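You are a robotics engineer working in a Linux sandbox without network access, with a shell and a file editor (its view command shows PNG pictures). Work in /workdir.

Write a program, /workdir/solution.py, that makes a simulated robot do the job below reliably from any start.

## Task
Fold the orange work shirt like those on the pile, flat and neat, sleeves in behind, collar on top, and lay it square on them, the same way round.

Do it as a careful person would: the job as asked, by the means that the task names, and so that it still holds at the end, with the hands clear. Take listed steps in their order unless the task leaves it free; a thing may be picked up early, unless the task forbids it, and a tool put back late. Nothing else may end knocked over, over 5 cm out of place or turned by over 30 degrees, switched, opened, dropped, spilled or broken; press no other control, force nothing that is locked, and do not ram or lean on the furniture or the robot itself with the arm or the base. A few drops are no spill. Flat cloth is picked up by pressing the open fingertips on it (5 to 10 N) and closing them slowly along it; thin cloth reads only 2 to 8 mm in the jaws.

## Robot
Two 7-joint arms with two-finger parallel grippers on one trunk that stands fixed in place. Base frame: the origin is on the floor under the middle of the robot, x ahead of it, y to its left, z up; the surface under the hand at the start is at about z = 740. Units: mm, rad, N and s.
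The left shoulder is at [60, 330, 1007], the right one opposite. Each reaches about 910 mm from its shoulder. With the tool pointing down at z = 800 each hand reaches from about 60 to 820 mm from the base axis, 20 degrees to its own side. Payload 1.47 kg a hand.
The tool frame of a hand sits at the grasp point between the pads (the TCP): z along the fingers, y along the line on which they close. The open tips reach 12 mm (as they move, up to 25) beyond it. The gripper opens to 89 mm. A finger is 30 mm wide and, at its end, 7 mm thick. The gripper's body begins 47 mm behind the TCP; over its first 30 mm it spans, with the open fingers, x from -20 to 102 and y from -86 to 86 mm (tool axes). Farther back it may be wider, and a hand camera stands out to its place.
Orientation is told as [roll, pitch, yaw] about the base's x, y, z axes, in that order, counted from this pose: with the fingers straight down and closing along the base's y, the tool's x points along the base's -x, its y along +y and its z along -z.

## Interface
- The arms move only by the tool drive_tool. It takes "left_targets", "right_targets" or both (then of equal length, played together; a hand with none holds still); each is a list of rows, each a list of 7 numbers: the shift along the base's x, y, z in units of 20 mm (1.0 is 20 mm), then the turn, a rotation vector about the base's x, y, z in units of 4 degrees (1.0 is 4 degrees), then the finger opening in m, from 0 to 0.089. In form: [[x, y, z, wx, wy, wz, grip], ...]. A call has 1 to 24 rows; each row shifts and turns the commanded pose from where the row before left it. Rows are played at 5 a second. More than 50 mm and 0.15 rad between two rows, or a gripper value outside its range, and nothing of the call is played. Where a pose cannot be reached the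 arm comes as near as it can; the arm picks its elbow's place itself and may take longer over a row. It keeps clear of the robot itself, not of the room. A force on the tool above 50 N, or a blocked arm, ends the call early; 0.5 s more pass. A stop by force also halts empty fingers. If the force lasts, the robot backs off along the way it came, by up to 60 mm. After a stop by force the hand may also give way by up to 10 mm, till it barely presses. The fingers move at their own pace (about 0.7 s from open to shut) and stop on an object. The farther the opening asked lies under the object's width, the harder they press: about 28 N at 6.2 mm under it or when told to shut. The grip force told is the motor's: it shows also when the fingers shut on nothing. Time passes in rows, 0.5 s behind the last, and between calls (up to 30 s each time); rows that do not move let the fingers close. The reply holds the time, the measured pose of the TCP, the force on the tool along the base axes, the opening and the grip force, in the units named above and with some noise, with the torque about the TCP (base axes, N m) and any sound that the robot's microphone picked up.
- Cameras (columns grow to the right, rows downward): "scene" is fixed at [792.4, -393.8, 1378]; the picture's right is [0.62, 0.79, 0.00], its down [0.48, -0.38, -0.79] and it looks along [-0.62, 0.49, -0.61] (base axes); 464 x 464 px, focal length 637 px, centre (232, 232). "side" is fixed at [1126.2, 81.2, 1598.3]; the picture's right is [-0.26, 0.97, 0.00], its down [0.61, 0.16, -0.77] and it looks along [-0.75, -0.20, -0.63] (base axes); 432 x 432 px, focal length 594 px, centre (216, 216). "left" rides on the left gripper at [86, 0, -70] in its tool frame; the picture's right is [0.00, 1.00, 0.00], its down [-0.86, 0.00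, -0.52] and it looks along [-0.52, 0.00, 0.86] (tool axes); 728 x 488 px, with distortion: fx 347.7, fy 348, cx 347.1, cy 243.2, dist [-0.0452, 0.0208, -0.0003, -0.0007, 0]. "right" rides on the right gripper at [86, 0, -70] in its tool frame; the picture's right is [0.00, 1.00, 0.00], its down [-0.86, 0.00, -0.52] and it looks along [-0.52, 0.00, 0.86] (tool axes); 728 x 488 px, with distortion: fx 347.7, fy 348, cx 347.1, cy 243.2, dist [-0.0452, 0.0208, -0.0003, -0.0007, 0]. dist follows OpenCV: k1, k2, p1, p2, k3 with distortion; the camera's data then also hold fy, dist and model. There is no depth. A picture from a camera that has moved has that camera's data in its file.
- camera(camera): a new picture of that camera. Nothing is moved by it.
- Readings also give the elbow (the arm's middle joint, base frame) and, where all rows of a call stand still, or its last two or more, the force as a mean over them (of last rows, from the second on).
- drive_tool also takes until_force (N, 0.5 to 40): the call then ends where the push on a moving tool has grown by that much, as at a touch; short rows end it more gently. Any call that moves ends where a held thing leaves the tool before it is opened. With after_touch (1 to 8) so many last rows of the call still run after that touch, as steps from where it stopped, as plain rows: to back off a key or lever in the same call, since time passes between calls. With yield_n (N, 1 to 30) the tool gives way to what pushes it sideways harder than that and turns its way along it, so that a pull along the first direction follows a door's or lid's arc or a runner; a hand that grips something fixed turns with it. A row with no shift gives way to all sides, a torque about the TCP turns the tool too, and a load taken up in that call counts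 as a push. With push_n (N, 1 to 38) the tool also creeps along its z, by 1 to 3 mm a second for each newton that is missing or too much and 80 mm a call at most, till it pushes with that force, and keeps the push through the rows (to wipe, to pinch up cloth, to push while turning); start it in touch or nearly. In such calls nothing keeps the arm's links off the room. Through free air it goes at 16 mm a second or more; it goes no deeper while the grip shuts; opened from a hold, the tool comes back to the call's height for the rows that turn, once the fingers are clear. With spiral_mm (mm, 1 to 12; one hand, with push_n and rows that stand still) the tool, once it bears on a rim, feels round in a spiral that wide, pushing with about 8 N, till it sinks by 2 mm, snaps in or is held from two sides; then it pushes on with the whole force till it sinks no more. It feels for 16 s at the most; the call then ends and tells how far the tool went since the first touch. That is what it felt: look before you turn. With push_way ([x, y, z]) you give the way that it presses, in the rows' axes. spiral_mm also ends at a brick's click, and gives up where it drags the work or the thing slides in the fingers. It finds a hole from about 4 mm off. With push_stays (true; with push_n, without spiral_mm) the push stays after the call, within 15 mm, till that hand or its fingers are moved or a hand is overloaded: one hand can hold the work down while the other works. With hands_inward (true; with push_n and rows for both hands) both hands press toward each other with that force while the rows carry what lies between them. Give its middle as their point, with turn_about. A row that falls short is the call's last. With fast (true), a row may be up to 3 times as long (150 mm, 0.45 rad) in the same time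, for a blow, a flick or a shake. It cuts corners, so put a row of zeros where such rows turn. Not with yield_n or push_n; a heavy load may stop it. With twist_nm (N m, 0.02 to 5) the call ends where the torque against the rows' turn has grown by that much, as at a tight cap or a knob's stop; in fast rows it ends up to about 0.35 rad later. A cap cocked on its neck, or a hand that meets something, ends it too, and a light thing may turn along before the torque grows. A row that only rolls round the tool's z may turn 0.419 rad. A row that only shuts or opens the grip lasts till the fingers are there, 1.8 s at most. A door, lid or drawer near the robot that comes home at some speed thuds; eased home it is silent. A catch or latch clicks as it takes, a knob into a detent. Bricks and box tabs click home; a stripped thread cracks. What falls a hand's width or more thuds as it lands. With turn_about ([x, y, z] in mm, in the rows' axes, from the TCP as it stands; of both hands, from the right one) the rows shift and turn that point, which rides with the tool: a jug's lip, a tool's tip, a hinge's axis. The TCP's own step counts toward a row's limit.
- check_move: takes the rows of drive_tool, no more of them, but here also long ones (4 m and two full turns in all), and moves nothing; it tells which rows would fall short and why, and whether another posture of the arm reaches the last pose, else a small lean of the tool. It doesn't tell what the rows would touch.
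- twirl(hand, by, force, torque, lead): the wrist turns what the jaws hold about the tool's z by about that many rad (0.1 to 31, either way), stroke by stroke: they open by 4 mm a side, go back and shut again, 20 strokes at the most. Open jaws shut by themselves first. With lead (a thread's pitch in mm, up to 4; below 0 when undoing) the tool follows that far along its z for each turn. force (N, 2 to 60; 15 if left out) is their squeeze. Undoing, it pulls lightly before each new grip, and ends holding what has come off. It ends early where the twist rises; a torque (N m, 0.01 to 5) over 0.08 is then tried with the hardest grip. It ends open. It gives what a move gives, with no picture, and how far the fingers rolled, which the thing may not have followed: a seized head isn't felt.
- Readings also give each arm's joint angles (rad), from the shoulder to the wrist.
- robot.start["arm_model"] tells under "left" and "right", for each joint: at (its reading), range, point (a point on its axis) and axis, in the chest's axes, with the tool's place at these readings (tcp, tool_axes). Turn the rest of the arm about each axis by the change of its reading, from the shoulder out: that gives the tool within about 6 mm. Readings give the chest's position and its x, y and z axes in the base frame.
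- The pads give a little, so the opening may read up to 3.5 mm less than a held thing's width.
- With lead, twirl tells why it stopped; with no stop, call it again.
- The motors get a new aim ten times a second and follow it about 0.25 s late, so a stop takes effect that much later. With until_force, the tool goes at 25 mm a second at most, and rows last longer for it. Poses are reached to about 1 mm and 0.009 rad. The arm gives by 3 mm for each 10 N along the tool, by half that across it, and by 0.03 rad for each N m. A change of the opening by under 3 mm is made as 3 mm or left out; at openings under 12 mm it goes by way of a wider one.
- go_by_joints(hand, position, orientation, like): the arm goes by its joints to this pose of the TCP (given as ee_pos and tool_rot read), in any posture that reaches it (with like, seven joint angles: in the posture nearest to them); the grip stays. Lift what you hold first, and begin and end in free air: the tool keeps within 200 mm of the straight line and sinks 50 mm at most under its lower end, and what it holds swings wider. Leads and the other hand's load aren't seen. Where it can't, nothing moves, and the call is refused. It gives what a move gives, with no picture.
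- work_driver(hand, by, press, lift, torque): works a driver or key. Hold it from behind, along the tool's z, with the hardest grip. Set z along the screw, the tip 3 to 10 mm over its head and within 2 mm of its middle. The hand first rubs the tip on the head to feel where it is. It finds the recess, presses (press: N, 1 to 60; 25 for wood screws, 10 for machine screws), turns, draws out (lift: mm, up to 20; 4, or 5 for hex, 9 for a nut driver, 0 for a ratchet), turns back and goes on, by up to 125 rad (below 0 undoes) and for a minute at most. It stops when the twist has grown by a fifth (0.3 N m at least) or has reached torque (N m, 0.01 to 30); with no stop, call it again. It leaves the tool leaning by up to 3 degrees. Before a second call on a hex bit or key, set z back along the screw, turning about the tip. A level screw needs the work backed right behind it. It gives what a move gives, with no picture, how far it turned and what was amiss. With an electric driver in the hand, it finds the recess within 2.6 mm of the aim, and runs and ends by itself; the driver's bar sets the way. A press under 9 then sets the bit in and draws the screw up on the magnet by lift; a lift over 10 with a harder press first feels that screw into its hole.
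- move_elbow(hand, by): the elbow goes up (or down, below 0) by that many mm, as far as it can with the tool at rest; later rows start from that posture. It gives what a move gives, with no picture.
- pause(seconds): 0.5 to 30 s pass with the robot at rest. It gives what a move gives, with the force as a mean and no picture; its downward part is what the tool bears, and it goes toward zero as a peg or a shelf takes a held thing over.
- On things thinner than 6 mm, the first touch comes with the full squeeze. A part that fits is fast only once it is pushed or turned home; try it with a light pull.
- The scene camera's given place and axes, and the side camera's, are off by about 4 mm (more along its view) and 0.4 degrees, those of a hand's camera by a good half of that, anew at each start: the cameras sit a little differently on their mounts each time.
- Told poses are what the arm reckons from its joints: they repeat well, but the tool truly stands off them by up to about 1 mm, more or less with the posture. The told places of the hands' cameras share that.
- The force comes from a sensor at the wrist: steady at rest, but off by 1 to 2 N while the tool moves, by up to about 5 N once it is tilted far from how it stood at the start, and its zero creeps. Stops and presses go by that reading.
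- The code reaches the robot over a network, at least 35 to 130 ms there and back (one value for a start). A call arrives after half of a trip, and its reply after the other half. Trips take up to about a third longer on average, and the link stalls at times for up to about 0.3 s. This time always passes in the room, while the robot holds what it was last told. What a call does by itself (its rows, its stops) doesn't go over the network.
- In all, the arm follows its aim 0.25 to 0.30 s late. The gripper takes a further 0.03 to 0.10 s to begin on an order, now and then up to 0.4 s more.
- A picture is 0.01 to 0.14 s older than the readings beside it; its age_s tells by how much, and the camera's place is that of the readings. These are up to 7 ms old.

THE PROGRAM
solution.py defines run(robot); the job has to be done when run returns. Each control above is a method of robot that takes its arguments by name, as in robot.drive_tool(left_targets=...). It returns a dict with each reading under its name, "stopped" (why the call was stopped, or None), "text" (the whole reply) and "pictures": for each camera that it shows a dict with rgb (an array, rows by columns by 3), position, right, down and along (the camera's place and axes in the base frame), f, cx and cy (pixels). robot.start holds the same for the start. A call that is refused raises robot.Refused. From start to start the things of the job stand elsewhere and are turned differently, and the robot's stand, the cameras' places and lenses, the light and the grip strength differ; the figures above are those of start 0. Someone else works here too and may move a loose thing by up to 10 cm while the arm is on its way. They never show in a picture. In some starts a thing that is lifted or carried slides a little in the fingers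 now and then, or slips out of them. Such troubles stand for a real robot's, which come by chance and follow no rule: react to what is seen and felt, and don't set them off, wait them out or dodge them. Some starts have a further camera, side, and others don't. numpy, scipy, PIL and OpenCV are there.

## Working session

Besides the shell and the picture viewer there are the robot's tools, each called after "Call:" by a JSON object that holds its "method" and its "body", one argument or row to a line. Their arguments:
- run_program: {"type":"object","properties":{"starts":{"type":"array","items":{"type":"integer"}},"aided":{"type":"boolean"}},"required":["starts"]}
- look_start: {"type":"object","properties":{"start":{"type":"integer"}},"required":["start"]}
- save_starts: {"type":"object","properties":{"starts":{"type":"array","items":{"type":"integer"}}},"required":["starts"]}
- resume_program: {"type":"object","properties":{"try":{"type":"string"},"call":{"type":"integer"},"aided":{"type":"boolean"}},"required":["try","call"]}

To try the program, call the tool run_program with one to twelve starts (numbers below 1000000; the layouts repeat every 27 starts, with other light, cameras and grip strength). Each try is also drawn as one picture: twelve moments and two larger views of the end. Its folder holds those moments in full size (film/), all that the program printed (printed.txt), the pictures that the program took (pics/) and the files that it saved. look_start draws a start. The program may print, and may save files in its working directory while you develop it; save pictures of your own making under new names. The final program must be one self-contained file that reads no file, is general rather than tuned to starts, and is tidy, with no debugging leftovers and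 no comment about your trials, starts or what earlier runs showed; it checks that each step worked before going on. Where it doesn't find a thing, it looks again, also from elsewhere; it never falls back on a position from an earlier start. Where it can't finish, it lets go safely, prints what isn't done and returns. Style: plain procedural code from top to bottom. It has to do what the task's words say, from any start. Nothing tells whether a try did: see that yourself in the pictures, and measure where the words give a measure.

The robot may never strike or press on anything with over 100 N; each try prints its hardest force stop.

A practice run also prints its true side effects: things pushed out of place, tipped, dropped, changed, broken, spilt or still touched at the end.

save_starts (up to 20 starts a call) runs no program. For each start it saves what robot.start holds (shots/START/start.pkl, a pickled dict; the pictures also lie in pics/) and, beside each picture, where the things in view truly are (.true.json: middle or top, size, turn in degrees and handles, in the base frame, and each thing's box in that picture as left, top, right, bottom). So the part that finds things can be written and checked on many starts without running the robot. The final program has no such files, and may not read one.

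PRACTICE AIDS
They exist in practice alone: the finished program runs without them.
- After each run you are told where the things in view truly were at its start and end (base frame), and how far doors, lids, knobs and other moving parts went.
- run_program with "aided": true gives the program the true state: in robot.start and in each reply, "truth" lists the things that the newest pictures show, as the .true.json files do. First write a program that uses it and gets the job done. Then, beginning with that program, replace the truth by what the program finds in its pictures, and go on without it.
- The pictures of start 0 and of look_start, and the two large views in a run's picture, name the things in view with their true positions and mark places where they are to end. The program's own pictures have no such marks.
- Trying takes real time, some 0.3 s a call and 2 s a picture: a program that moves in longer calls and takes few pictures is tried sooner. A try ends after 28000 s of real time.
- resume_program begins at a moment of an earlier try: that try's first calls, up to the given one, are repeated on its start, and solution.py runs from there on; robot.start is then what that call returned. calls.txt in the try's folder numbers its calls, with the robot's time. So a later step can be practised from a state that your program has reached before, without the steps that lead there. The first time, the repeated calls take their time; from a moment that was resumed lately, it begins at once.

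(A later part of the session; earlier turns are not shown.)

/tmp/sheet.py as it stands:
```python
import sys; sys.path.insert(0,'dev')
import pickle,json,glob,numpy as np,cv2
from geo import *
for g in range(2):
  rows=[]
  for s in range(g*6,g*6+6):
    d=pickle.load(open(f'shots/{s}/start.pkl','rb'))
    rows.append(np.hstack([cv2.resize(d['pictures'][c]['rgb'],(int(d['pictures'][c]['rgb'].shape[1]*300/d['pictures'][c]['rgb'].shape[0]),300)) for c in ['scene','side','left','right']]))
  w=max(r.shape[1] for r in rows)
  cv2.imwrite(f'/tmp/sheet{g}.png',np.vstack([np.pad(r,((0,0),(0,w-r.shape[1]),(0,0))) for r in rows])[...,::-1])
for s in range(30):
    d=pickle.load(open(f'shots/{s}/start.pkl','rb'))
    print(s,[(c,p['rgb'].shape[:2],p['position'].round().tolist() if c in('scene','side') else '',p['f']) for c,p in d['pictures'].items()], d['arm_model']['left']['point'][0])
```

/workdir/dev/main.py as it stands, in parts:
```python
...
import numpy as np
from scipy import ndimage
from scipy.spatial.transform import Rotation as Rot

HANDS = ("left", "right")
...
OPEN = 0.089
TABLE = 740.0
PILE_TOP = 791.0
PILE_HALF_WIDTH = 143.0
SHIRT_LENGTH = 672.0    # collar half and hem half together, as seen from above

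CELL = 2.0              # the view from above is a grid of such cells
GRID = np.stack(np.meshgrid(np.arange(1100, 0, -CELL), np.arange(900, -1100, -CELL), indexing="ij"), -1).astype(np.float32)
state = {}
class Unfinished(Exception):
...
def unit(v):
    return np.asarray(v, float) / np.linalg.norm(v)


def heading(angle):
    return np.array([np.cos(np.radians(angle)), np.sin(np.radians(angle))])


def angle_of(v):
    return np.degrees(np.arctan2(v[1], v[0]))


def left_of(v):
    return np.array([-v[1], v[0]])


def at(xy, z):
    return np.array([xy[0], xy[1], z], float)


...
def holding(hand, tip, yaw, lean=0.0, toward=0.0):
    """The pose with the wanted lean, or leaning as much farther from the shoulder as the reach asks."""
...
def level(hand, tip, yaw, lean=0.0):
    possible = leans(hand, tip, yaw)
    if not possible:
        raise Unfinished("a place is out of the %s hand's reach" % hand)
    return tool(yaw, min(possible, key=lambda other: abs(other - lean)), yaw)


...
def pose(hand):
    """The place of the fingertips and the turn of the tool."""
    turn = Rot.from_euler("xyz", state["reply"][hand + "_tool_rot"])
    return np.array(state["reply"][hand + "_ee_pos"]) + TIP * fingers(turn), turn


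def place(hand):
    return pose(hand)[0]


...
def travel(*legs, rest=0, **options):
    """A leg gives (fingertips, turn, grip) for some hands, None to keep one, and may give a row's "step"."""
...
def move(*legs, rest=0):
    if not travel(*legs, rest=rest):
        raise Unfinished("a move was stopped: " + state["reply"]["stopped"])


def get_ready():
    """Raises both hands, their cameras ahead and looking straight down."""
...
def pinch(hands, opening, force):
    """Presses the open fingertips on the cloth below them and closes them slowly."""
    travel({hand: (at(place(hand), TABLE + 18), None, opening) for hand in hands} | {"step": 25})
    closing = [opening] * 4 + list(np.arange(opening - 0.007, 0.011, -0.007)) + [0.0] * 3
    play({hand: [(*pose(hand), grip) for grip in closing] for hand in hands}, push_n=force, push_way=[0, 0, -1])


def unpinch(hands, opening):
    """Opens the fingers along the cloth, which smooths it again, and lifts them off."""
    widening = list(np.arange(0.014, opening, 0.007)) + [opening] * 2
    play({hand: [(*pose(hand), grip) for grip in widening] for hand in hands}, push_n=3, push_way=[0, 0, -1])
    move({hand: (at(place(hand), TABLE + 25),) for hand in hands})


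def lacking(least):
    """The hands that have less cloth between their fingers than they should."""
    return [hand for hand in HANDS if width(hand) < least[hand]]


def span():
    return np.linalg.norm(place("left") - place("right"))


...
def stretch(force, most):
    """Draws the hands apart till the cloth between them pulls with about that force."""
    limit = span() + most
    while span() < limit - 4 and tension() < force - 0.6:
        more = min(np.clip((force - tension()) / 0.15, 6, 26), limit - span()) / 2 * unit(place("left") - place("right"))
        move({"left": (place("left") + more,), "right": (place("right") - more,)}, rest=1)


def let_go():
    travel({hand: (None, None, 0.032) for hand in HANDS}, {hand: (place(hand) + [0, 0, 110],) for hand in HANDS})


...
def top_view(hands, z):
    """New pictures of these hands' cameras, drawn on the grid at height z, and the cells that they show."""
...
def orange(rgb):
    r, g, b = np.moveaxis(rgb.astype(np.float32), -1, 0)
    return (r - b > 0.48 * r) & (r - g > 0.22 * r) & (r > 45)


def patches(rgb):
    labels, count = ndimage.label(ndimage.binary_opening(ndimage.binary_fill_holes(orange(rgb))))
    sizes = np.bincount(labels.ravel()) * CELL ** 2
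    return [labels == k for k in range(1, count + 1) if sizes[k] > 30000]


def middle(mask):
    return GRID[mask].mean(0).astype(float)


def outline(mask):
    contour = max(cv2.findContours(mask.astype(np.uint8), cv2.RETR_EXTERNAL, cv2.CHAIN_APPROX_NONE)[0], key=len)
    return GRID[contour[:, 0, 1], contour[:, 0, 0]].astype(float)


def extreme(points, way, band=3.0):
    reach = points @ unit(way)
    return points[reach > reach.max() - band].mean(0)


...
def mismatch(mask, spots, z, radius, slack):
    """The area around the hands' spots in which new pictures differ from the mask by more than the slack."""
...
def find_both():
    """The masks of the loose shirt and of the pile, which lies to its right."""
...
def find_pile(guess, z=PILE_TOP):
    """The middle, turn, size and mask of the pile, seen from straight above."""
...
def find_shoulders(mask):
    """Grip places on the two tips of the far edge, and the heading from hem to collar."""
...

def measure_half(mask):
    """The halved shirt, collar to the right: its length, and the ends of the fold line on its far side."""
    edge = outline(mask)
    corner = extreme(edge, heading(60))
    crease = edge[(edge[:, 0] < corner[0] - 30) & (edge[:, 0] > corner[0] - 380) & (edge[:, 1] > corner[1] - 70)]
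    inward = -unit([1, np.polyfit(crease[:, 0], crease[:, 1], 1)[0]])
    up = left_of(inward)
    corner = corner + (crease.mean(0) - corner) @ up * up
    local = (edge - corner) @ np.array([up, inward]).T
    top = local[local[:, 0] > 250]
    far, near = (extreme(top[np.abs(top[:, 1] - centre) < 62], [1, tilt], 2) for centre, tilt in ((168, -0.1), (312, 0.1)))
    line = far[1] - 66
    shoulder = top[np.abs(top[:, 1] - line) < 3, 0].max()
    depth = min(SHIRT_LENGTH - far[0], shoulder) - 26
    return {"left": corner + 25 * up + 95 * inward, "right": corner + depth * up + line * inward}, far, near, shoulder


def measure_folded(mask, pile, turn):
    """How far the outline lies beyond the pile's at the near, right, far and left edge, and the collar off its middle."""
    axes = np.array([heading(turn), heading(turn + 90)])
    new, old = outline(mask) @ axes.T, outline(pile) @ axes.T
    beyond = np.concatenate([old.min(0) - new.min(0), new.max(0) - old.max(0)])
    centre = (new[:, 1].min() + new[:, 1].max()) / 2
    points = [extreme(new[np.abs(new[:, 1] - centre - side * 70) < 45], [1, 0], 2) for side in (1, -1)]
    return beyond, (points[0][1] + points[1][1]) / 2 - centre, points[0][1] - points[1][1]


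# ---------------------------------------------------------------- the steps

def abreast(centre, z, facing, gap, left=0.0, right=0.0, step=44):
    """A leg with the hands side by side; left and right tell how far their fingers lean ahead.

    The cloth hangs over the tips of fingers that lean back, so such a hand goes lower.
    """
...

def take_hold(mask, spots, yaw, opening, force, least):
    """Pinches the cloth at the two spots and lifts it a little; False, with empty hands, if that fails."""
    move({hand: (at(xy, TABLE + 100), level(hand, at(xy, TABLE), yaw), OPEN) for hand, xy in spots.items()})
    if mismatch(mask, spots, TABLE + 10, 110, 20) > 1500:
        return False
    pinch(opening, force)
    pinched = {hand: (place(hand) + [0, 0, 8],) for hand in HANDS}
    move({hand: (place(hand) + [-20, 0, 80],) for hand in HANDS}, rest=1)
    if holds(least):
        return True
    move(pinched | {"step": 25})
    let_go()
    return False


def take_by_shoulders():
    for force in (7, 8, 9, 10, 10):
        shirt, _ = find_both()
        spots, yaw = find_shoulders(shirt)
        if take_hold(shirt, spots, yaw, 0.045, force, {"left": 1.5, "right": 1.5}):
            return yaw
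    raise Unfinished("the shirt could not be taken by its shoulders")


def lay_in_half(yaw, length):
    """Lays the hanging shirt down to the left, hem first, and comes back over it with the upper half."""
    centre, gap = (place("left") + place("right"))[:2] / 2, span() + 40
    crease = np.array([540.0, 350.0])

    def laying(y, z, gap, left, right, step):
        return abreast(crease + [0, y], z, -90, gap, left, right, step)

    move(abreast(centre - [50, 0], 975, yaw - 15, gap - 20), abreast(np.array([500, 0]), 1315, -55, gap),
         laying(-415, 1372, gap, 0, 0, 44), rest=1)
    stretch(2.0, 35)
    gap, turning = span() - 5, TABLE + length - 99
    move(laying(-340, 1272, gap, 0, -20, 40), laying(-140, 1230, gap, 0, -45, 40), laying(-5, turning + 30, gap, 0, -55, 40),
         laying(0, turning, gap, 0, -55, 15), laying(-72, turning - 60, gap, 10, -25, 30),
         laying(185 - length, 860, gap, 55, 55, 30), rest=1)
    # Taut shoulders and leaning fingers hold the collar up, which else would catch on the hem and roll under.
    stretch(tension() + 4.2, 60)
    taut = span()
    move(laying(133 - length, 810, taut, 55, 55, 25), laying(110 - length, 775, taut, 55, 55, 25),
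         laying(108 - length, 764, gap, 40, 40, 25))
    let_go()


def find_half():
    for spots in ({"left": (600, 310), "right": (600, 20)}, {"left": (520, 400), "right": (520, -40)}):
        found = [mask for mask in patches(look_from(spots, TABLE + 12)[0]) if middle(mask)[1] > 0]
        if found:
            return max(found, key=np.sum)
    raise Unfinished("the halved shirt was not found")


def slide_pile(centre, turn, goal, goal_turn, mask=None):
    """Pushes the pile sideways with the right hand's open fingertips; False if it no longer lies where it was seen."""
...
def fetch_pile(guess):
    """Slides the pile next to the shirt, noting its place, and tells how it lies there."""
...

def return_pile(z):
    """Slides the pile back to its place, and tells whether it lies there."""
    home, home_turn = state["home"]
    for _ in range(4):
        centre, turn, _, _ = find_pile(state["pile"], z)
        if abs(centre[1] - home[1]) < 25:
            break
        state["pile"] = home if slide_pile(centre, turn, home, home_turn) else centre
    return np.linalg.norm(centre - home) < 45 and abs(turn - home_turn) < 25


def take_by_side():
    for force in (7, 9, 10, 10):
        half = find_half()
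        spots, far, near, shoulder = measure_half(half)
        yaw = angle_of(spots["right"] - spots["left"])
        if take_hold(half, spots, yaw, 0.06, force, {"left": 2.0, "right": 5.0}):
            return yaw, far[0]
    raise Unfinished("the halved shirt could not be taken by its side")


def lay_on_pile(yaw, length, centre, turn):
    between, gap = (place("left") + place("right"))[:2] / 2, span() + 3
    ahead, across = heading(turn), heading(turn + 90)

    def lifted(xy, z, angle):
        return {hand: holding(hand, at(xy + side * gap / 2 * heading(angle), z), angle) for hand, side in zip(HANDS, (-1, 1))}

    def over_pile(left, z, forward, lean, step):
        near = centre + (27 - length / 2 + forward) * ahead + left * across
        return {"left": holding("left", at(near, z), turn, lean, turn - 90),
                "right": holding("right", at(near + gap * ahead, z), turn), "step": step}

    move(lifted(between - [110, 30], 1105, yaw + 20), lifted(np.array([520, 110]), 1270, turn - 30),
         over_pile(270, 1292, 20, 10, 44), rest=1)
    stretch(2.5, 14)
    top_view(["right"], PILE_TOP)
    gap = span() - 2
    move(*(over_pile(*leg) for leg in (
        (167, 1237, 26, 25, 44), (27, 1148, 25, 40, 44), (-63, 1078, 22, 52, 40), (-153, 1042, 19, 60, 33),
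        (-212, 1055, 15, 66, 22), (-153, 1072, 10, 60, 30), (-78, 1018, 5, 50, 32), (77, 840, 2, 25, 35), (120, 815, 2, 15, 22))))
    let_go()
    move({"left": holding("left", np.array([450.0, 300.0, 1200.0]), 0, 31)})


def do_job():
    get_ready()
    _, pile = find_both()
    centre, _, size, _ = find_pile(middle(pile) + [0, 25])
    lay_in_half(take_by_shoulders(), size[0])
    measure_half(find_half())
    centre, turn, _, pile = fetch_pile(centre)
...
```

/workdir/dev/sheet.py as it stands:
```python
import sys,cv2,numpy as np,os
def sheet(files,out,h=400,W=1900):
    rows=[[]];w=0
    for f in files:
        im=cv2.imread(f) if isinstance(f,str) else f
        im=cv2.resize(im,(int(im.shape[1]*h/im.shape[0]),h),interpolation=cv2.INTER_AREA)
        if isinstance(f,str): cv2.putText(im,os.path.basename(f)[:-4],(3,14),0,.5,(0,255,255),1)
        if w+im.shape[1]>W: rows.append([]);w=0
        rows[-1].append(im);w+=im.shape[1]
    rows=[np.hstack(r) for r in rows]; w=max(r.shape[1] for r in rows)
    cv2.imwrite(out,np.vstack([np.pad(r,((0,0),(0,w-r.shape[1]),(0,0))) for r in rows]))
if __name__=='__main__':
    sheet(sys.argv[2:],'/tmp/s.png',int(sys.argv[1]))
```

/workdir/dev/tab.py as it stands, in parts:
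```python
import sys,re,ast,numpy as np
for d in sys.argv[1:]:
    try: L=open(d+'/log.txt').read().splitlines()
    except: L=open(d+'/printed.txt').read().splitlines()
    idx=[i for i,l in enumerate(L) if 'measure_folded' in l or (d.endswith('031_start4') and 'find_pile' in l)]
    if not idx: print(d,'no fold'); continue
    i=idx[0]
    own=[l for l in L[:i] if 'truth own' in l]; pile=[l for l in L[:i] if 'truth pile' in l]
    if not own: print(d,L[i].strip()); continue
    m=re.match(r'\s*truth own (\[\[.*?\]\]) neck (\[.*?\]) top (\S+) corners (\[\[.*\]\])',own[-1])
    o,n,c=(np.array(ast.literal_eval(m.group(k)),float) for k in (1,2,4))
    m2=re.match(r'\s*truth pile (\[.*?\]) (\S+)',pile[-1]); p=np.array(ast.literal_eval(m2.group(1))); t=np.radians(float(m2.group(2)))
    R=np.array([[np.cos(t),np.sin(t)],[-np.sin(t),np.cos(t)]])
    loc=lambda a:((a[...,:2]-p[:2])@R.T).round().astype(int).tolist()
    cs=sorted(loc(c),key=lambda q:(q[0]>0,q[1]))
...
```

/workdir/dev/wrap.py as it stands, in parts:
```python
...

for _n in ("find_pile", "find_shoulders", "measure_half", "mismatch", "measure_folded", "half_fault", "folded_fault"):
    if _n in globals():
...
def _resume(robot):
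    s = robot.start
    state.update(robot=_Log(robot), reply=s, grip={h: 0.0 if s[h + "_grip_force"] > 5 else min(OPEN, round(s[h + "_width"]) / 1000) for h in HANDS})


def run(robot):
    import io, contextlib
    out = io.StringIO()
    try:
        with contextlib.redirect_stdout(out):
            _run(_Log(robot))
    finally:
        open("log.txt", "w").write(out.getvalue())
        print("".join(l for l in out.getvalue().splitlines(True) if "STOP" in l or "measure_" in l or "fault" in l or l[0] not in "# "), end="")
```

View /tmp/s1.png

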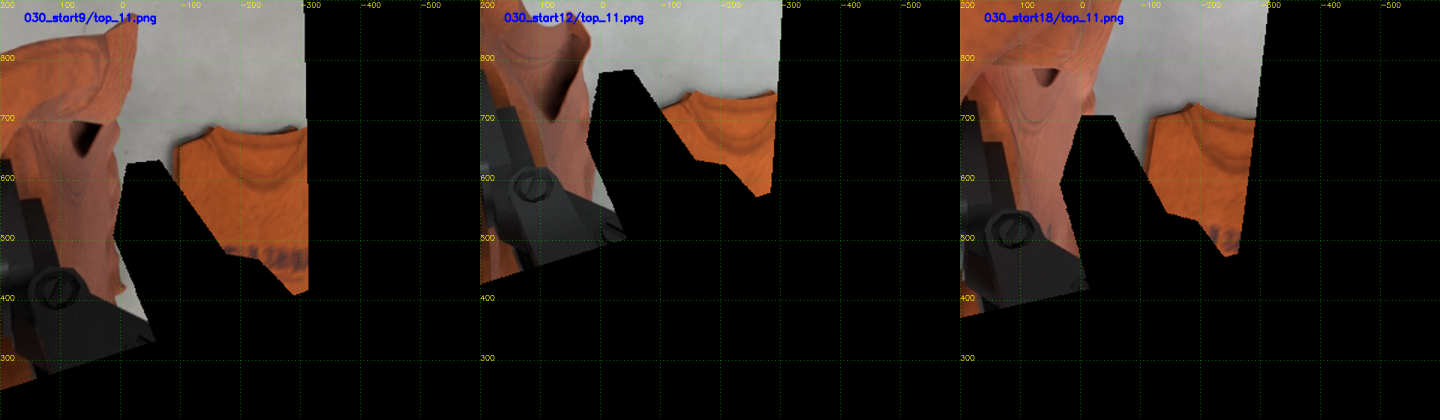

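View /tmp/s2.png

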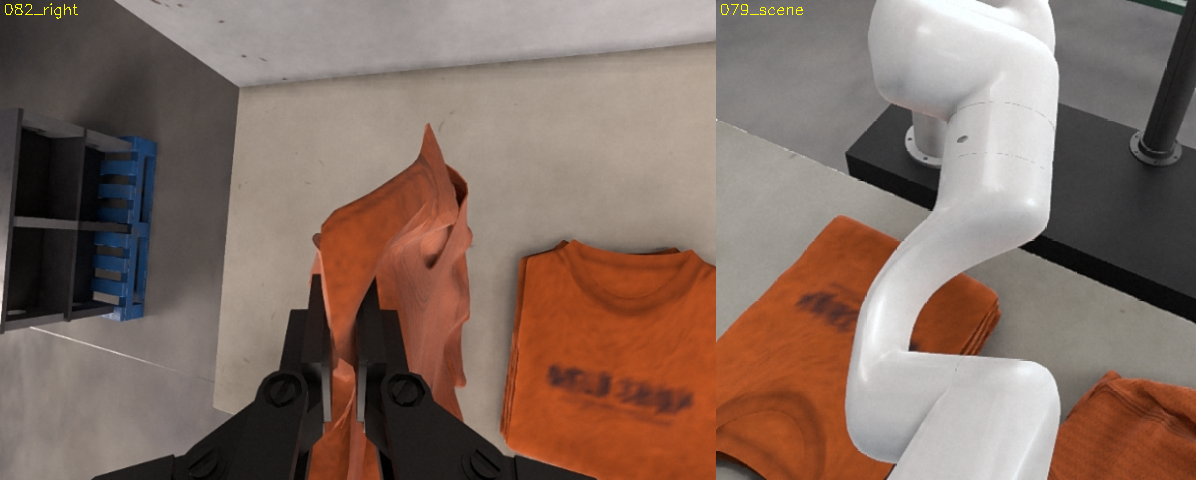

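```bash
cd /workdir && python3 - <<'E'
s=open('dev/main.py').read()
def sub(a,b):
    global s
    assert s.count(a)==1,(s.count(a),a)
    s=s.replace(a,b)
def between(a,b,new):
    global s
    i,j=s.index(a),s.index(b) if b else len(s)
    s=s[:i]+new+s[j:]
sub('from scipy import ndimage\n','from scipy import ndimage, signal\n')
sub('SHIRT_LENGTH = 672.0    # collar half and hem half together, as seen from above\n',
    'SHIRT_LENGTH = 660.0    # collar half and hem half together, as seen from above\n'
    'COLLAR_WIDTH = 148.0\n'
    'TWO_LAYERS, FOUR_LAYERS = 1.5, 4.7      # the least that they read in the jaws\n')
between('def measure_half(mask):','def measure_folded(','''def measure_half(mask):
    """The halved shirt, collar to the right: grip places on the fold line of its far side, its length, and what is amiss."""
    edge = outline(mask)
    corner = extreme(edge, heading(60))
    crease = edge[(edge[:, 0] < corner[0] - 30) & (edge[:, 0] > corner[0] - 380) & (edge[:, 1] > corner[1] - 70)]
    if len(crease) < 100:
        return None, 0, "it has no straight fold"
    inward = -unit([1, np.polyfit(crease[:, 0], crease[:, 1], 1)[0]])
    up = left_of(inward)
    corner = corner + (crease.mean(0) - corner) @ up * up
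    local = (edge - corner) @ np.array([up, inward]).T
    sides = [local[np.abs(local[:, 1] - centre) < 62] for centre in (168, 168 + COLLAR_WIDTH)]
    far, near = (extreme(side, [1, tilt], 2) for side, tilt in zip(sides, (-0.1, 0.1)))
    if abs(near[1] - far[1] - COLLAR_WIDTH) > 25 or abs(near[0] - far[0]) > 30:
        return None, 0, "its collar does not lie flat"
    line = far[1] - 68
    shoulder = local[np.abs(local[:, 1] - line) < 3, 0].max()
    depth = min(SHIRT_LENGTH - far[0], shoulder) - 26
    return {"left": corner + 25 * up + 95 * inward, "right": corner + depth * up + line * inward}, far[0], None


def pile_shift(pile):
    """How far the pile has been moved, from the part of it that shows beside the hanging shirt."""
    rgb, seen = top_view(["right"], PILE_TOP)
    votes = np.where(orange(rgb), 1.0, -1.0) * (seen & (GRID[..., 1] < -60))
    cells = int(120 / CELL)
    fits = signal.correlate(np.pad(votes, cells), pile.astype(float), mode="valid", method="fft")
    shifts = CELL * (cells - np.stack(np.indices(fits.shape), -1))
    best = shifts.reshape(-1, 2)[np.argmax(fits * CELL ** 2 - 25 * np.linalg.norm(shifts, axis=-1))]
    return best * (np.linalg.norm(best) > 20)


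''')
between('def take_hold(','def take_by_shoulders(','''def take_hold(mask, spots, yaw, opening, least):
    """Pinches the cloth at the two spots and lifts it a little; False, with empty hands, if that fails."""
    move({hand: (at(xy, TABLE + 100), level(hand, at(xy, TABLE), yaw), OPEN) for hand, xy in spots.items()})
    if mismatch(mask, spots, TABLE + 10, 110, 20) > 1500:
        return False
    empty, between = HANDS, (spots["left"] + spots["right"]) / 2
    for force in (7, 9, 10):
        pinch(empty, opening, force)
        empty = lacking(least)
        if not empty:
            pinched = {hand: (place(hand) + [0, 0, 4],) for hand in HANDS}
            move({hand: (place(hand) + [-20, 0, 80],) for hand in HANDS}, rest=1)
            empty = lacking(least)
            if not empty:
                return True
            move(pinched | {"step": 25})
        unpinch(empty, opening)
        move({hand: (place(hand) + at(12 * unit(between - spots[hand]), 0),) for hand in empty})
    let_go()
    return False


''')
between('def take_by_shoulders(','def lay_in_half(','''def take_by_shoulders():
    for _ in range(4):
        shirt, _ = find_both()
        spots, yaw = find_shoulders(shirt)
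        if take_hold(shirt, spots, yaw, 0.045, dict.fromkeys(HANDS, TWO_LAYERS)):
            return yaw
    raise Unfinished("the shirt could not be taken by its shoulders")


def check_hanging():
    if lacking(dict.fromkeys(HANDS, TWO_LAYERS)):
        raise Unfinished("the shirt slipped out of a hand")


''')
sub('crease = np.array([540.0, 350.0])','crease = np.array([535.0, 332.0])')
sub('''    stretch(2.0, 35)
    gap, turning = span() - 5, TABLE + length - 99''','''    stretch(2.0, 35)
    check_hanging()
    gap, turning = span() - 5, TABLE + length - 99''')
sub('''({"left": (600, 310), "right": (600, 20)}, {"left": (520, 400), "right": (520, -40)})''','''({"left": (595, 295), "right": (595, 0)}, {"left": (520, 400), "right": (520, -40)})''')
between('def take_by_side():',None,'''def take_by_side():
    for _ in range(3):
        half = find_half()
        spots, length, fault = measure_half(half)
        if fault:
            raise Unfinished("the shirt is not well halved: " + fault)
        yaw = angle_of(spots["right"] - spots["left"])
        if take_hold(half, spots, yaw, 0.06, {"left": TWO_LAYERS, "right": FOUR_LAYERS}):
            return yaw, length
    raise Unfinished("the halved shirt could not be taken by its side")


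def lay_on_pile(yaw, length, centre, turn, pile):
    """Lays the hanging shirt on the pile to the right, sleeve first, and comes back over it; tells where that was."""
    between, gap = (place("left") + place("right"))[:2] / 2, span() + 3
    ahead, across = heading(turn - 1.5), heading(turn + 88.5)

    def lifted(xy, z, angle):
        return {hand: holding(hand, at(xy + side * gap / 2 * heading(angle), z), angle) for hand, side in zip(HANDS, (-1, 1))}

    def over_pile(left, z, forward, lean, step):
        near = centre + (25 - length / 2 + forward) * ahead + left * across
        return {"left": holding("left", at(near, z), turn, lean, turn - 90),
                "right": holding("right", at(near + gap * ahead, z), turn), "step": step}

    move(lifted(between - [110, 12], 1105, yaw + 20), lifted(np.array([520, 110]), 1270, turn - 30),
         over_pile(270, 1292, 15, 10, 44), rest=1)
    stretch(2.5, 14)
    check_hanging()
    gap, shift = span() - 2, pile_shift(pile)
    centre = centre + shift
    move(*(over_pile(*leg) for leg in (
        (167, 1237, 20, 25, 44), (27, 1148, 19, 40, 44), (-63, 1078, 16, 52, 40), (-153, 1042, 13, 60, 33),
        (-212, 1055, 10, 66, 22), (-153, 1072, 7, 60, 30), (-78, 1018, 4, 50, 32), (77, 840, 1, 25, 35), (120, 815, 1, 15, 22))))
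    let_go()
    move({"left": holding("left", np.array([450.0, 300.0, 1200.0]), 0, 31)})
    return shift


def fold_onto_pile():
    get_ready()
    _, pile = find_both()
    centre, _, size, _ = find_pile(middle(pile) + [0, 25])
    lay_in_half(take_by_shoulders(), size[0] - 3)
    fault = measure_half(find_half())[2]
    if fault:
        raise Unfinished("the shirt is not well halved: " + fault)
    centre, turn, _, pile = fetch_pile(centre)
    shift = lay_on_pile(*take_by_side(), centre, turn, pile)
    state["pile"], state["top"] = centre + shift, PILE_TOP + 18
    beyond, collar_off, collar_width = measure_folded(find_pile(state["pile"], state["top"])[3], outline(pile) + shift, turn)
    if beyond.max() > 25 or abs(collar_off) > 25 or abs(collar_width - COLLAR_WIDTH) > 30:
        raise Unfinished("the shirt lies on the pile, but not neatly")


def release():
    """Lays down what the hands still hold, and raises them."""
    if 0 in state["grip"].values():
        travel({hand: holding(hand, at(place(hand), min(place(hand)[2], PILE_TOP + 50)), angle_of(pose(hand)[1].apply([-1, 0, 0])))
                for hand in HANDS} | {"step": 30})
        let_go()
    travel({hand: (at(place(hand), max(place(hand)[2], TABLE + 250)),) for hand in HANDS})


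def run(robot):
    state.update(robot=robot, reply=robot.start, grip=dict.fromkeys(HANDS, OPEN), top=PILE_TOP)
    for step in (fold_onto_pile, return_pile):
        try:
            step()
        except (Unfinished, robot.Refused) as reason:
            print("Not done:", reason)
            release()
''')
sub('''def measure_folded(mask, pile, turn):''','''def measure_folded(mask, pile_outline, turn):''')
sub('outline(mask) @ axes.T, outline(pile) @ axes.T','outline(mask) @ axes.T, pile_outline @ axes.T')
between('def return_pile(z):','def take_by_side():','''def return_pile():
    if "home" not in state:
        return
    home, home_turn = state["home"]
    for _ in range(4):
        centre, turn, _, _ = find_pile(state["pile"], state["top"])
        if abs(centre[1] - home[1]) < 25:
            break
        state["pile"] = home if slide_pile(centre, turn, home, home_turn) else centre
    if np.linalg.norm(centre - home) > 45 or abs(turn - home_turn) > 25:
        raise Unfinished("the pile is not back in its place")


''')
open('dev/main.py','w').write(s)
w=open('dev/wrap.py').read()
w=w.replace('"half_fault", "folded_fault"','"pile_shift"').replace('"fault" in l','"pile_shift" in l')
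w=w.replace('for h in HANDS})\n','for h in HANDS}, top=PILE_TOP)\n')
open('dev/wrap.py','w').write(w)
E
grep -n "top=PILE_TOP" dev/wrap.py
cat > /tmp/t1.py <<'E'
import sys,cv2,numpy as np,time
sys.path.insert(0,'/workdir/dev')
import main as m
for s in (9,11,12,13,14,15,18):
    d='runs/030_start%d/'%s
    pile=m.patches(cv2.imread(d+'top_08.png')[...,::-1])
    pile=min(pile,key=lambda k:abs(m.middle(k)[1]+230))
    rgb=cv2.imread(d+'top_11.png')[...,::-1]
    m.top_view=lambda h,z:(rgb,rgb.sum(-1)>0)
    out=[]
    t=time.time()
    for sh in ((0,0),(20,0),(0,20),(-20,20),(-25,-25),(15,-30)):
        out.append((m.pile_shift(np.roll(pile,sh,(0,1)))-2*np.array(sh)).tolist())
    half=max([k for k in m.patches(cv2.imread(d+'top_09.png')[...,::-1]) if m.middle(k)[1]>0],key=np.sum)
    print(s,out,round((time.time()-t)/6,2),m.measure_half(half))
E
python3 /tmp/t1.py
```

```text
69:    state.update(robot=_Log(robot), reply=s, grip={h: 0.0 if s[h + "_grip_force"] > 5 else min(OPEN, round(s[h + "_width"]) / 1000) for h in HANDS}, top=PILE_TOP)
9 [[0.0, 0.0], [4.0, 2.0], [4.0, 2.0], [4.0, 2.0], [4.0, 2.0], [4.0, 2.0]] 0.09 ({'left': array([675.37967742, 342.74392528]), 'right': array([667.78576083,  97.18033488])}, np.float64(363.3807477090112), None)
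11 [[0.0, 0.0], [6.0, 8.0], [6.0, 8.0], [6.0, 8.0], [6.0, 8.0], [6.0, 8.0]] 0.08 ({'left': array([689.12079431, 346.2224939 ]), 'right': array([676.20267594,  99.17419355])}, np.float64(361.7998966513544), None)
12 [[0.0, 0.0], [8.0, 8.0], [8.0, 4.0], [8.0, 6.0], [8.0, 12.0], [8.0, 12.0]] 0.08 ({'left': array([692.19517136, 340.26778849]), 'right': array([675.61235946,  84.07579526])}, np.float64(352.4947451093222), None)
13 [[0.0, 0.0], [4.0, 10.0], [4.0, 6.0], [4.0, 8.0], [4.0, 14.0], [4.0, 14.0]] 0.08 ({'left': array([691.28956314, 339.56084387]), 'right': array([671.57766212,  87.45417849])}, np.float64(356.3778103739419), None)
14 [[0.0, 0.0], [2.0, 2.0], [2.0, 2.0], [2.0, 2.0], [2.0, 4.0], [2.0, 4.0]] 0.09 ({'left': array([685.01241474, 338.08015512]), 'right': array([668.94565002,  89.59773071])}, np.float64(360.5276522781853), None)
15 [[0.0, 0.0], [4.0, 6.0], [4.0, 6.0], [4.0, 6.0], [4.0, 6.0], [4.0, 6.0]] 0.08 ({'left': array([678.39759495, 351.2115016 ]), 'right': array([666.81678828, 109.52123953])}, np.float64(367.1387819062827), None)
18 [[0.0, 0.0], [4.0, 4.0], [4.0, 4.0], [4.0, 4.0], [4.0, 4.0], [4.0, 4.0]] 0.08 ({'left': array([690.91936029, 350.86991122]), 'right': array([666.92380722, 111.88642398])}, np.float64(370.2702363695271), None)
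```

```bash
cd /workdir && sed -i 's/if len(crease) < 100:/if len(crease) < 140:/' dev/main.py && cat dev/main.py dev/wrap.py > solution.py && python3 -c "import solution"
```

```text
(no output)
```

Call:
{"method": "run_program", "body": {
  "starts": [16,17,19,20,21,22,25,4],
  "aided": true
}}

```text
start 16: the program ran to its end; ended at 135 s after 68 calls; force stops 0; side effects: none; picture: runs/032_start16/film.png
truly, at the start (base frame, mm): orange work shirt middle [446.0, 63.0, 759.0], its own corners (two of the hem, then the upper outer ends) [[347.0, 292.0, 742.0], [382.0, -153.0, 745.0], [549.0, -108.0, 741.0], [448.0, 263.0, 741.0]], the middle of its top edge [555.0, 51.0, 742.0], 37% lying open; folded orange work shirt middle [484.0, -460.0, 789.0], turned -94.0 degrees; folded orange work shirt middle [497.0, -458.0, 769.0], turned -93.0 degrees; folded orange work shirt middle [490.0, -467.0, 749.0], turned -96.0 degrees
truly, at the end (base frame, mm): orange work shirt middle [480.0, -458.0, 811.0], its own corners (two of the hem, then the upper outer ends) [[596.0, -447.0, 800.0], [613.0, -515.0, 811.0], [564.0, -398.0, 800.0], [521.0, -514.0, 808.0]], the middle of its top edge [668.0, -463.0, 800.0], 29% lying open; folded orange work shirt middle [483.0, -462.0, 789.0], turned -94.0 degrees
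   measure_half -> [{'left': [684, 337], 'right': [671, 90]}, 361.8, None]
   measure_half -> [{'left': [685, 337], 'right': [671, 90]}, 362.7, None]
   pile_shift -> [0, 0]
   measure_folded -> [[2, -2, 16, 6], 3.2, 145.0]

start 17: the program ran to its end; ended at 141 s after 70 calls; force stops 0; side effects: none; picture: runs/032_start17/film.png
truly, at the start (base frame, mm): orange work shirt middle [488.0, 48.0, 759.0], its own corners (two of the hem, then the upper outer ends) [[419.0, 288.0, 742.0], [396.0, -158.0, 745.0], [567.0, -135.0, 741.0], [516.0, 246.0, 741.0]], the middle of its top edge [594.0, 22.0, 742.0], 37% lying open; folded orange work shirt middle [473.0, -483.0, 789.0], turned -75.0 degrees; folded orange work shirt middle [479.0, -478.0, 769.0], turned -74.0 degrees; folded orange work shirt middle [476.0, -482.0, 749.0], turned -77.0 degrees
truly, at the end (base frame, mm): orange work shirt middle [477.0, -482.0, 809.0], its own corners (two of the hem, then the upper outer ends) [[603.0, -422.0, 802.0], [606.0, -479.0, 803.0], [526.0, -397.0, 800.0], [549.0, -514.0, 808.0]], the middle of its top edge [653.0, -436.0, 800.0], 28% lying open; folded orange work shirt middle [489.0, -480.0, 789.0], turned -74.0 degrees
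   measure_half -> [{'left': [679, 323], 'right': [664, 68]}, 353.4, None]
   measure_half -> [{'left': [679, 323], 'right': [664, 68]}, 353.6, None]
   pile_shift -> [0, 0]
   measure_folded -> [[6, 0, 10, 1], -4.6, 146.1]

start 19: the program ran to its end; ended at 148 s after 72 calls; force stops 0; side effects: none; picture: runs/032_start19/film.png
truly, at the start (base frame, mm): orange work shirt middle [386.0, -1.0, 759.0], its own corners (two of the hem, then the upper outer ends) [[270.0, 221.0, 742.0], [339.0, -221.0, 745.0], [501.0, -163.0, 741.0], [373.0, 199.0, 741.0]], the middle of its top edge [496.0, -5.0, 742.0], 37% lying open; folded orange work shirt middle [530.0, -524.0, 789.0], turned -99.0 degrees
truly, at the end (base frame, mm): orange work shirt middle [505.0, -519.0, 810.0], its own corners (two of the hem, then the upper outer ends) [[647.0, -514.0, 800.0], [637.0, -567.0, 800.0], [578.0, -458.0, 800.0], [543.0, -575.0, 808.0]], the middle of its top edge [683.0, -554.0, 800.0], 28% lying open; folded orange work shirt middle [511.0, -524.0, 789.0], turned -99.0 degrees
   measure_half -> [{'left': [680, 332], 'right': [667, 79]}, 356.6, None]
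   measure_half -> [{'left': [681, 332], 'right': [668, 78]}, 356.1, None]
   pile_shift -> [0, 0]
   measure_folded -> [[-6, -2, 12, 6], -7.5, 145.8]

start 20: the program ran to its end; ended at 138 s after 70 calls; force stops 0; side effects: none; picture: runs/032_start20/film.png
truly, at the start (base frame, mm): orange work shirt middle [458.0, -15.0, 759.0], its own corners (two of the hem, then the upper outer ends) [[403.0, 229.0, 742.0], [357.0, -216.0, 745.0], [528.0, -201.0, 741.0], [497.0, 181.0, 741.0]], the middle of its top edge [563.0, -47.0, 742.0], 37% lying open
truly, at the end (base frame, mm): orange work shirt middle [541.0, -541.0, 810.0], its own corners (two of the hem, then the upper outer ends) [[692.0, -541.0, 800.0], [663.0, -589.0, 800.0], [613.0, -485.0, 800.0], [580.0, -603.0, 808.0]], the middle of its top edge [716.0, -583.0, 800.0], 28% lying open; folded orange work shirt middle [559.0, -547.0, 789.0], turned -102.0 degrees
   measure_half -> [{'left': [684, 322], 'right': [670, 68]}, 354.2, None]
   measure_half -> [{'left': [684, 322], 'right': [670, 68]}, 354.3, None]
   pile_shift -> [0, 0]
   measure_folded -> [[8, -1, 3, 2], -4.3, 148.3]

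start 21: the program ran to its end; ended at 141 s after 70 calls; force stops 0; side effects: none; picture: runs/032_start21/film.png
truly, at the start (base frame, mm): orange work shirt middle [452.0, 15.0, 759.0], its own corners (two of the hem, then the upper outer ends) [[318.0, 226.0, 742.0], [423.0, -208.0, 745.0], [580.0, -137.0, 741.0], [423.0, 213.0, 741.0]], the middle of its top edge [561.0, 21.0, 742.0], 37% lying open; folded orange work shirt middle [537.0, -502.0, 789.0], turned -96.0 degrees; folded orange work shirt middle [549.0, -502.0, 769.0], turned -95.0 degrees; folded orange work shirt middle [543.0, -510.0, 749.0], turned -98.0 degrees
truly, at the end (base frame, mm): orange work shirt middle [519.0, -503.0, 810.0], its own corners (two of the hem, then the upper outer ends) [[644.0, -497.0, 800.0], [661.0, -564.0, 800.0], [600.0, -447.0, 800.0], [552.0, -541.0, 813.0]], the middle of its top edge [704.0, -517.0, 800.0], 28% lying open; folded orange work shirt middle [523.0, -506.0, 789.0], turned -97.0 degrees
   measure_half -> [{'left': [691, 326], 'right': [671, 77]}, 360.6, None]
   measure_half -> [{'left': [691, 326], 'right': [672, 80]}, 362.6, None]
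   pile_shift -> [0, 0]
   measure_folded -> [[0, -1, 18, 5], 2.2, 144.2]

start 22: the program ran to its end; ended at 135 s after 68 calls; force stops 0; side effects: none; picture: runs/032_start22/film.png
truly, at the start (base frame, mm): orange work shirt middle [361.0, 6.0, 759.0], its own corners (two of the hem, then the upper outer ends) [[270.0, 239.0, 742.0], [291.0, -208.0, 745.0], [458.0, -168.0, 741.0], [370.0, 206.0, 741.0]], the middle of its top edge [470.0, -9.0, 742.0], 37% lying open; folded orange work shirt middle [546.0, -483.0, 789.0], turned -105.0 degrees; folded orange work shirt middle [557.0, -480.0, 769.0], turned -104.0 degrees; folded orange work shirt middle [549.0, -482.0, 749.0], turned -106.0 degrees
truly, at the end (base frame, mm): orange work shirt middle [518.0, -470.0, 809.0], its own corners (two of the hem, then the upper outer ends) [[650.0, -481.0, 801.0], [623.0, -525.0, 804.0], [604.0, -427.0, 800.0], [547.0, -522.0, 816.0]], the middle of its top edge [702.0, -513.0, 801.0], 30% lying open; folded orange work shirt middle [527.0, -480.0, 789.0], turned -104.0 degrees
   measure_half -> [{'left': [691, 334], 'right': [673, 83]}, 357.3, None]
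   measure_half -> [{'left': [691, 334], 'right': [673, 83]}, 357.3, None]
   pile_shift -> [0, 0]
   measure_folded -> [[5, -3, 19, 13], -0.0, 148.7]

start 25: the program ran to its end; ended at 135 s after 72 calls; force stops 0; side effects: none; picture: runs/032_start25/film.png
truly, at the start (base frame, mm): orange work shirt middle [510.0, -37.0, 759.0], its own corners (two of the hem, then the upper outer ends) [[500.0, 213.0, 742.0], [372.0, -216.0, 745.0], [543.0, -233.0, 741.0], [584.0, 148.0, 741.0]], the middle of its top edge [607.0, -88.0, 742.0], 37% lying open; folded orange work shirt middle [429.0, -570.0, 789.0], turned -94.0 degrees; folded orange work shirt middle [441.0, -567.0, 769.0], turned -93.0 degrees; folded orange work shirt middle [435.0, -576.0, 749.0], turned -96.0 degrees
truly, at the end (base frame, mm): orange work shirt middle [433.0, -572.0, 810.0], its own corners (two of the hem, then the upper outer ends) [[553.0, -562.0, 800.0], [560.0, -623.0, 804.0], [512.0, -508.0, 800.0], [479.0, -624.0, 812.0]], the middle of its top edge [617.0, -580.0, 800.0], 28% lying open; folded orange work shirt middle [437.0, -574.0, 789.0], turned -93.0 degrees
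   measure_half -> [{'left': [681, 335], 'right': [662, 83]}, 357.7, None]
   measure_half -> [{'left': [681, 335], 'right': [662, 83]}, 357.8, None]
   pile_shift -> [0, 0]
   measure_folded -> [[-2, -2, 10, 6], -3.0, 146.0]

start 4: the program ran to its end; ended at 145 s after 73 calls; force stops 0; side effects: none; picture: runs/032_start4/film.png
truly, at the start (base frame, mm): orange work shirt middle [457.0, -75.0, 759.0], its own corners (two of the hem, then the upper outer ends) [[415.0, 172.0, 742.0], [343.0, -269.0, 745.0], [515.0, -265.0, 741.0], [507.0, 119.0, 741.0]], the middle of its top edge [559.0, -112.0, 742.0], 37% lying open; folded orange work shirt middle [439.0, -601.0, 789.0], turned -85.0 degrees; folded orange work shirt middle [449.0, -588.0, 769.0], turned -84.0 degrees; folded orange work shirt middle [445.0, -598.0, 749.0], turned -87.0 degrees
truly, at the end (base frame, mm): orange work shirt middle [441.0, -616.0, 810.0], its own corners (two of the hem, then the upper outer ends) [[584.0, -563.0, 800.0], [571.0, -623.0, 800.0], [497.0, -544.0, 800.0], [502.0, -660.0, 812.0]], the middle of its top edge [620.0, -600.0, 800.0], 28% lying open; folded orange work shirt middle [450.0, -608.0, 789.0], turned -85.0 degrees
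   measure_half -> [{'left': [679, 327], 'right': [675, 75]}, 356.8, None]
   measure_half -> [{'left': [679, 327], 'right': [674, 73]}, 354.9, None]
   pile_shift -> [0, 0]
   measure_folded -> [[0, 6, 10, -2], -2.0, 142.0]
```

```bash
cd /workdir; python3 dev/tab.py runs/032_*; python3 dev/fin.py runs/032_*; for d in runs/032_*; do grep -A7 "view 10" $d/log.txt | grep "^#" | sed -n 2,4p; done
```

```text
032_start16 corners nr,nl,fr,fl [[-157, -124], [-178, 133], [179, -133], [155, 152]] neck [184, 14] hem [[111, 24], [134, -42]] top 834.0  [[2, -2, 16, 6], 3.2, 145.0]
032_start17 corners nr,nl,fr,fl [[-177, -119], [-174, 130], [166, -135], [155, 140]] neck [170, -2] hem [[125, 24], [113, -31]] top 835.0  [[6, 0, 10, 1], -4.6, 146.1]
032_start19 corners nr,nl,fr,fl [[-169, -123], [-170, 137], [171, -135], [152, 143]] neck [174, -3] hem [[132, 31], [131, -23]] top 836.0  [[-6, -2, 12, 6], -7.5, 145.8]
032_start20 corners nr,nl,fr,fl [[-176, -125], [-179, 132], [153, -133], [143, 140]] neck [161, 1] hem [[130, 35], [111, -18]] top 842.0  [[8, -1, 3, 2], -4.3, 148.3]
032_start21 corners nr,nl,fr,fl [[-156, -128], [-181, 131], [174, -136], [155, 149]] neck [180, 11] hem [[119, 23], [143, -41]] top 843.0  [[0, -1, 18, 5], 2.2, 144.2]
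032_start22 corners nr,nl,fr,fl [[-180, -118], [-176, 147], [168, -138], [151, 144]] neck [178, 11] hem [[120, 29], [105, -20]] top 831.0  [[5, -3, 19, 13], -0.0, 148.7]
032_start25 corners nr,nl,fr,fl [[-158, -126], [-175, 132], [175, -134], [155, 142]] neck [180, 2] hem [[116, 16], [125, -45]] top 837.0  [[-2, -2, 10, 6], -3.0, 146.0]
032_start4 corners nr,nl,fr,fl [[-170, -137], [-165, 131], [161, -145], [151, 134]] neck [169, -8] hem [[137, 32], [118, -27]] top 835.0  [[0, 6, 10, -2], -2.0, 142.0]
#46 d13 t=89.6/725 l[686, 336, 769] F[0.6, -0.5, 6.7] w5.5 r[672, 86, 771] F[0.1, 0.1, 7.0] w6.8 
#47 d3 t=90.8/762 l[664, 337, 843] F[-0.5, -0.3, -0.4] w5.5 r[651, 85, 846] F[0.0, 0.2, -0.4] w6.5 
#48 d21 t=95.6/868 l[368, 54, 1317] F[0.7, -0.1, -1.0] w5.5 r[605, 30, 1310] F[-0.4, 0.0, -0.8] w6.5 
#49 d13 t=97.2/796 l[679, 323, 769] F[-0.3, -0.8, 7.4] w6.0 r[664, 68, 770] F[-1.0, 0.4, 6.8] w7.2 
#50 d3 t=99.1/845 l[659, 324, 844] F[-0.4, -0.4, -0.2] w5.6 r[644, 67, 844] F[0.0, 0.1, -0.9] w7.2 
#51 d21 t=103.9/945 l[365, 52, 1317] F[1.5, -0.3, -0.4] w5.2 r[608, 29, 1311] F[-2.0, 0.0, -1.0] w6.4 
#51 d13 t=102.7/823 l[681, 332, 770] F[-0.9, -0.2, 7.2] w8.4 r[669, 77, 771] F[0.4, 0.7, 6.9] w6.8 
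#52 d3 t=104.2/855 l[660, 332, 845] F[-0.5, -0.1, -0.5] w8.4 r[647, 75, 845] F[-0.3, 0.3, -0.4] w6.5 
#53 d20 t=108.8/959 l[435, 63, 1316] F[1.4, 0.2, -0.8] w8.0 r[674, 13, 1309] F[-2.6, -0.2, 0.6] w6.1 
#48 d13 t=96.0/832 l[685, 322, 770] F[0.3, -0.8, 7.3] w7.6 r[670, 66, 772] F[-0.9, 0.9, 7.2] w6.8 
#49 d3 t=97.2/863 l[663, 323, 845] F[-0.2, -0.3, -0.2] w7.6 r[650, 64, 846] F[-0.2, 0.5, -0.6] w6.8 
#50 d21 t=102.0/963 l[491, 67, 1315] F[1.4, -0.4, -0.6] w7.2 r[728, -3, 1307] F[-1.2, 1.6, -1.2] w6.5 
#48 d13 t=97.9/840 l[692, 325, 769] F[-0.8, 0.4, 6.5] w7.5 r[673, 76, 770] F[-0.5, -0.4, 7.0] w6.4 
#49 d3 t=99.0/869 l[672, 326, 844] F[-0.3, 0.4, -0.5] w7.2 r[652, 76, 843] F[0.3, 0.6, -0.7] w6.4 
#50 d21 t=103.8/952 l[417, 56, 1316] F[1.5, -0.1, -1.2] w7.2 r[651, 20, 1309] F[-1.1, -1.0, -1.8] w6.4 
#47 d13 t=92.8/778 l[692, 334, 770] F[-0.2, -0.4, 7.2] w7.5 r[673, 78, 772] F[-1.1, -0.5, 8.0] w7.1 
#48 d3 t=94.7/825 l[671, 334, 845] F[-0.2, -0.8, -0.2] w7.5 r[652, 78, 845] F[0.0, -0.1, -0.3] w7.1 
#49 d20 t=99.5/931 l[467, 70, 1316] F[0.9, -0.8, -1.0] w7.1 r[701, 5, 1307] F[-1.2, 0.1, -0.4] w6.5 
#50 d13 t=90.2/650 l[682, 334, 770] F[0.5, -0.4, 7.3] w7.0 r[663, 83, 771] F[-1.2, -0.1, 7.0] w6.2 
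#51 d3 t=91.4/667 l[661, 335, 844] F[-0.3, -0.4, 0.1] w7.0 r[641, 81, 845] F[-0.7, 0.1, -0.5] w5.9 
#52 d21 t=96.2/790 l[362, 50, 1318] F[1.2, 0.0, -0.3] w6.6 r[602, 30, 1311] F[-1.8, -0.3, -0.2] w5.9 
#50 d13 t=97.5/864 l[680, 327, 769] F[-1.2, -0.1, 7.2] w6.3 r[676, 70, 772] F[0.1, -0.4, 6.6] w6.3 
#51 d3 t=99.5/938 l[659, 328, 845] F[-0.3, -0.3, -0.4] w6.3 r[655, 69, 845] F[0.2, 0.1, -0.6] w6.1 
#52 d21 t=105.2/1061 l[357, 43, 1317] F[1.2, -0.2, -0.6] w6.1 r[600, 24, 1311] F[-0.8, 0.4, -0.2] w5.2 
```

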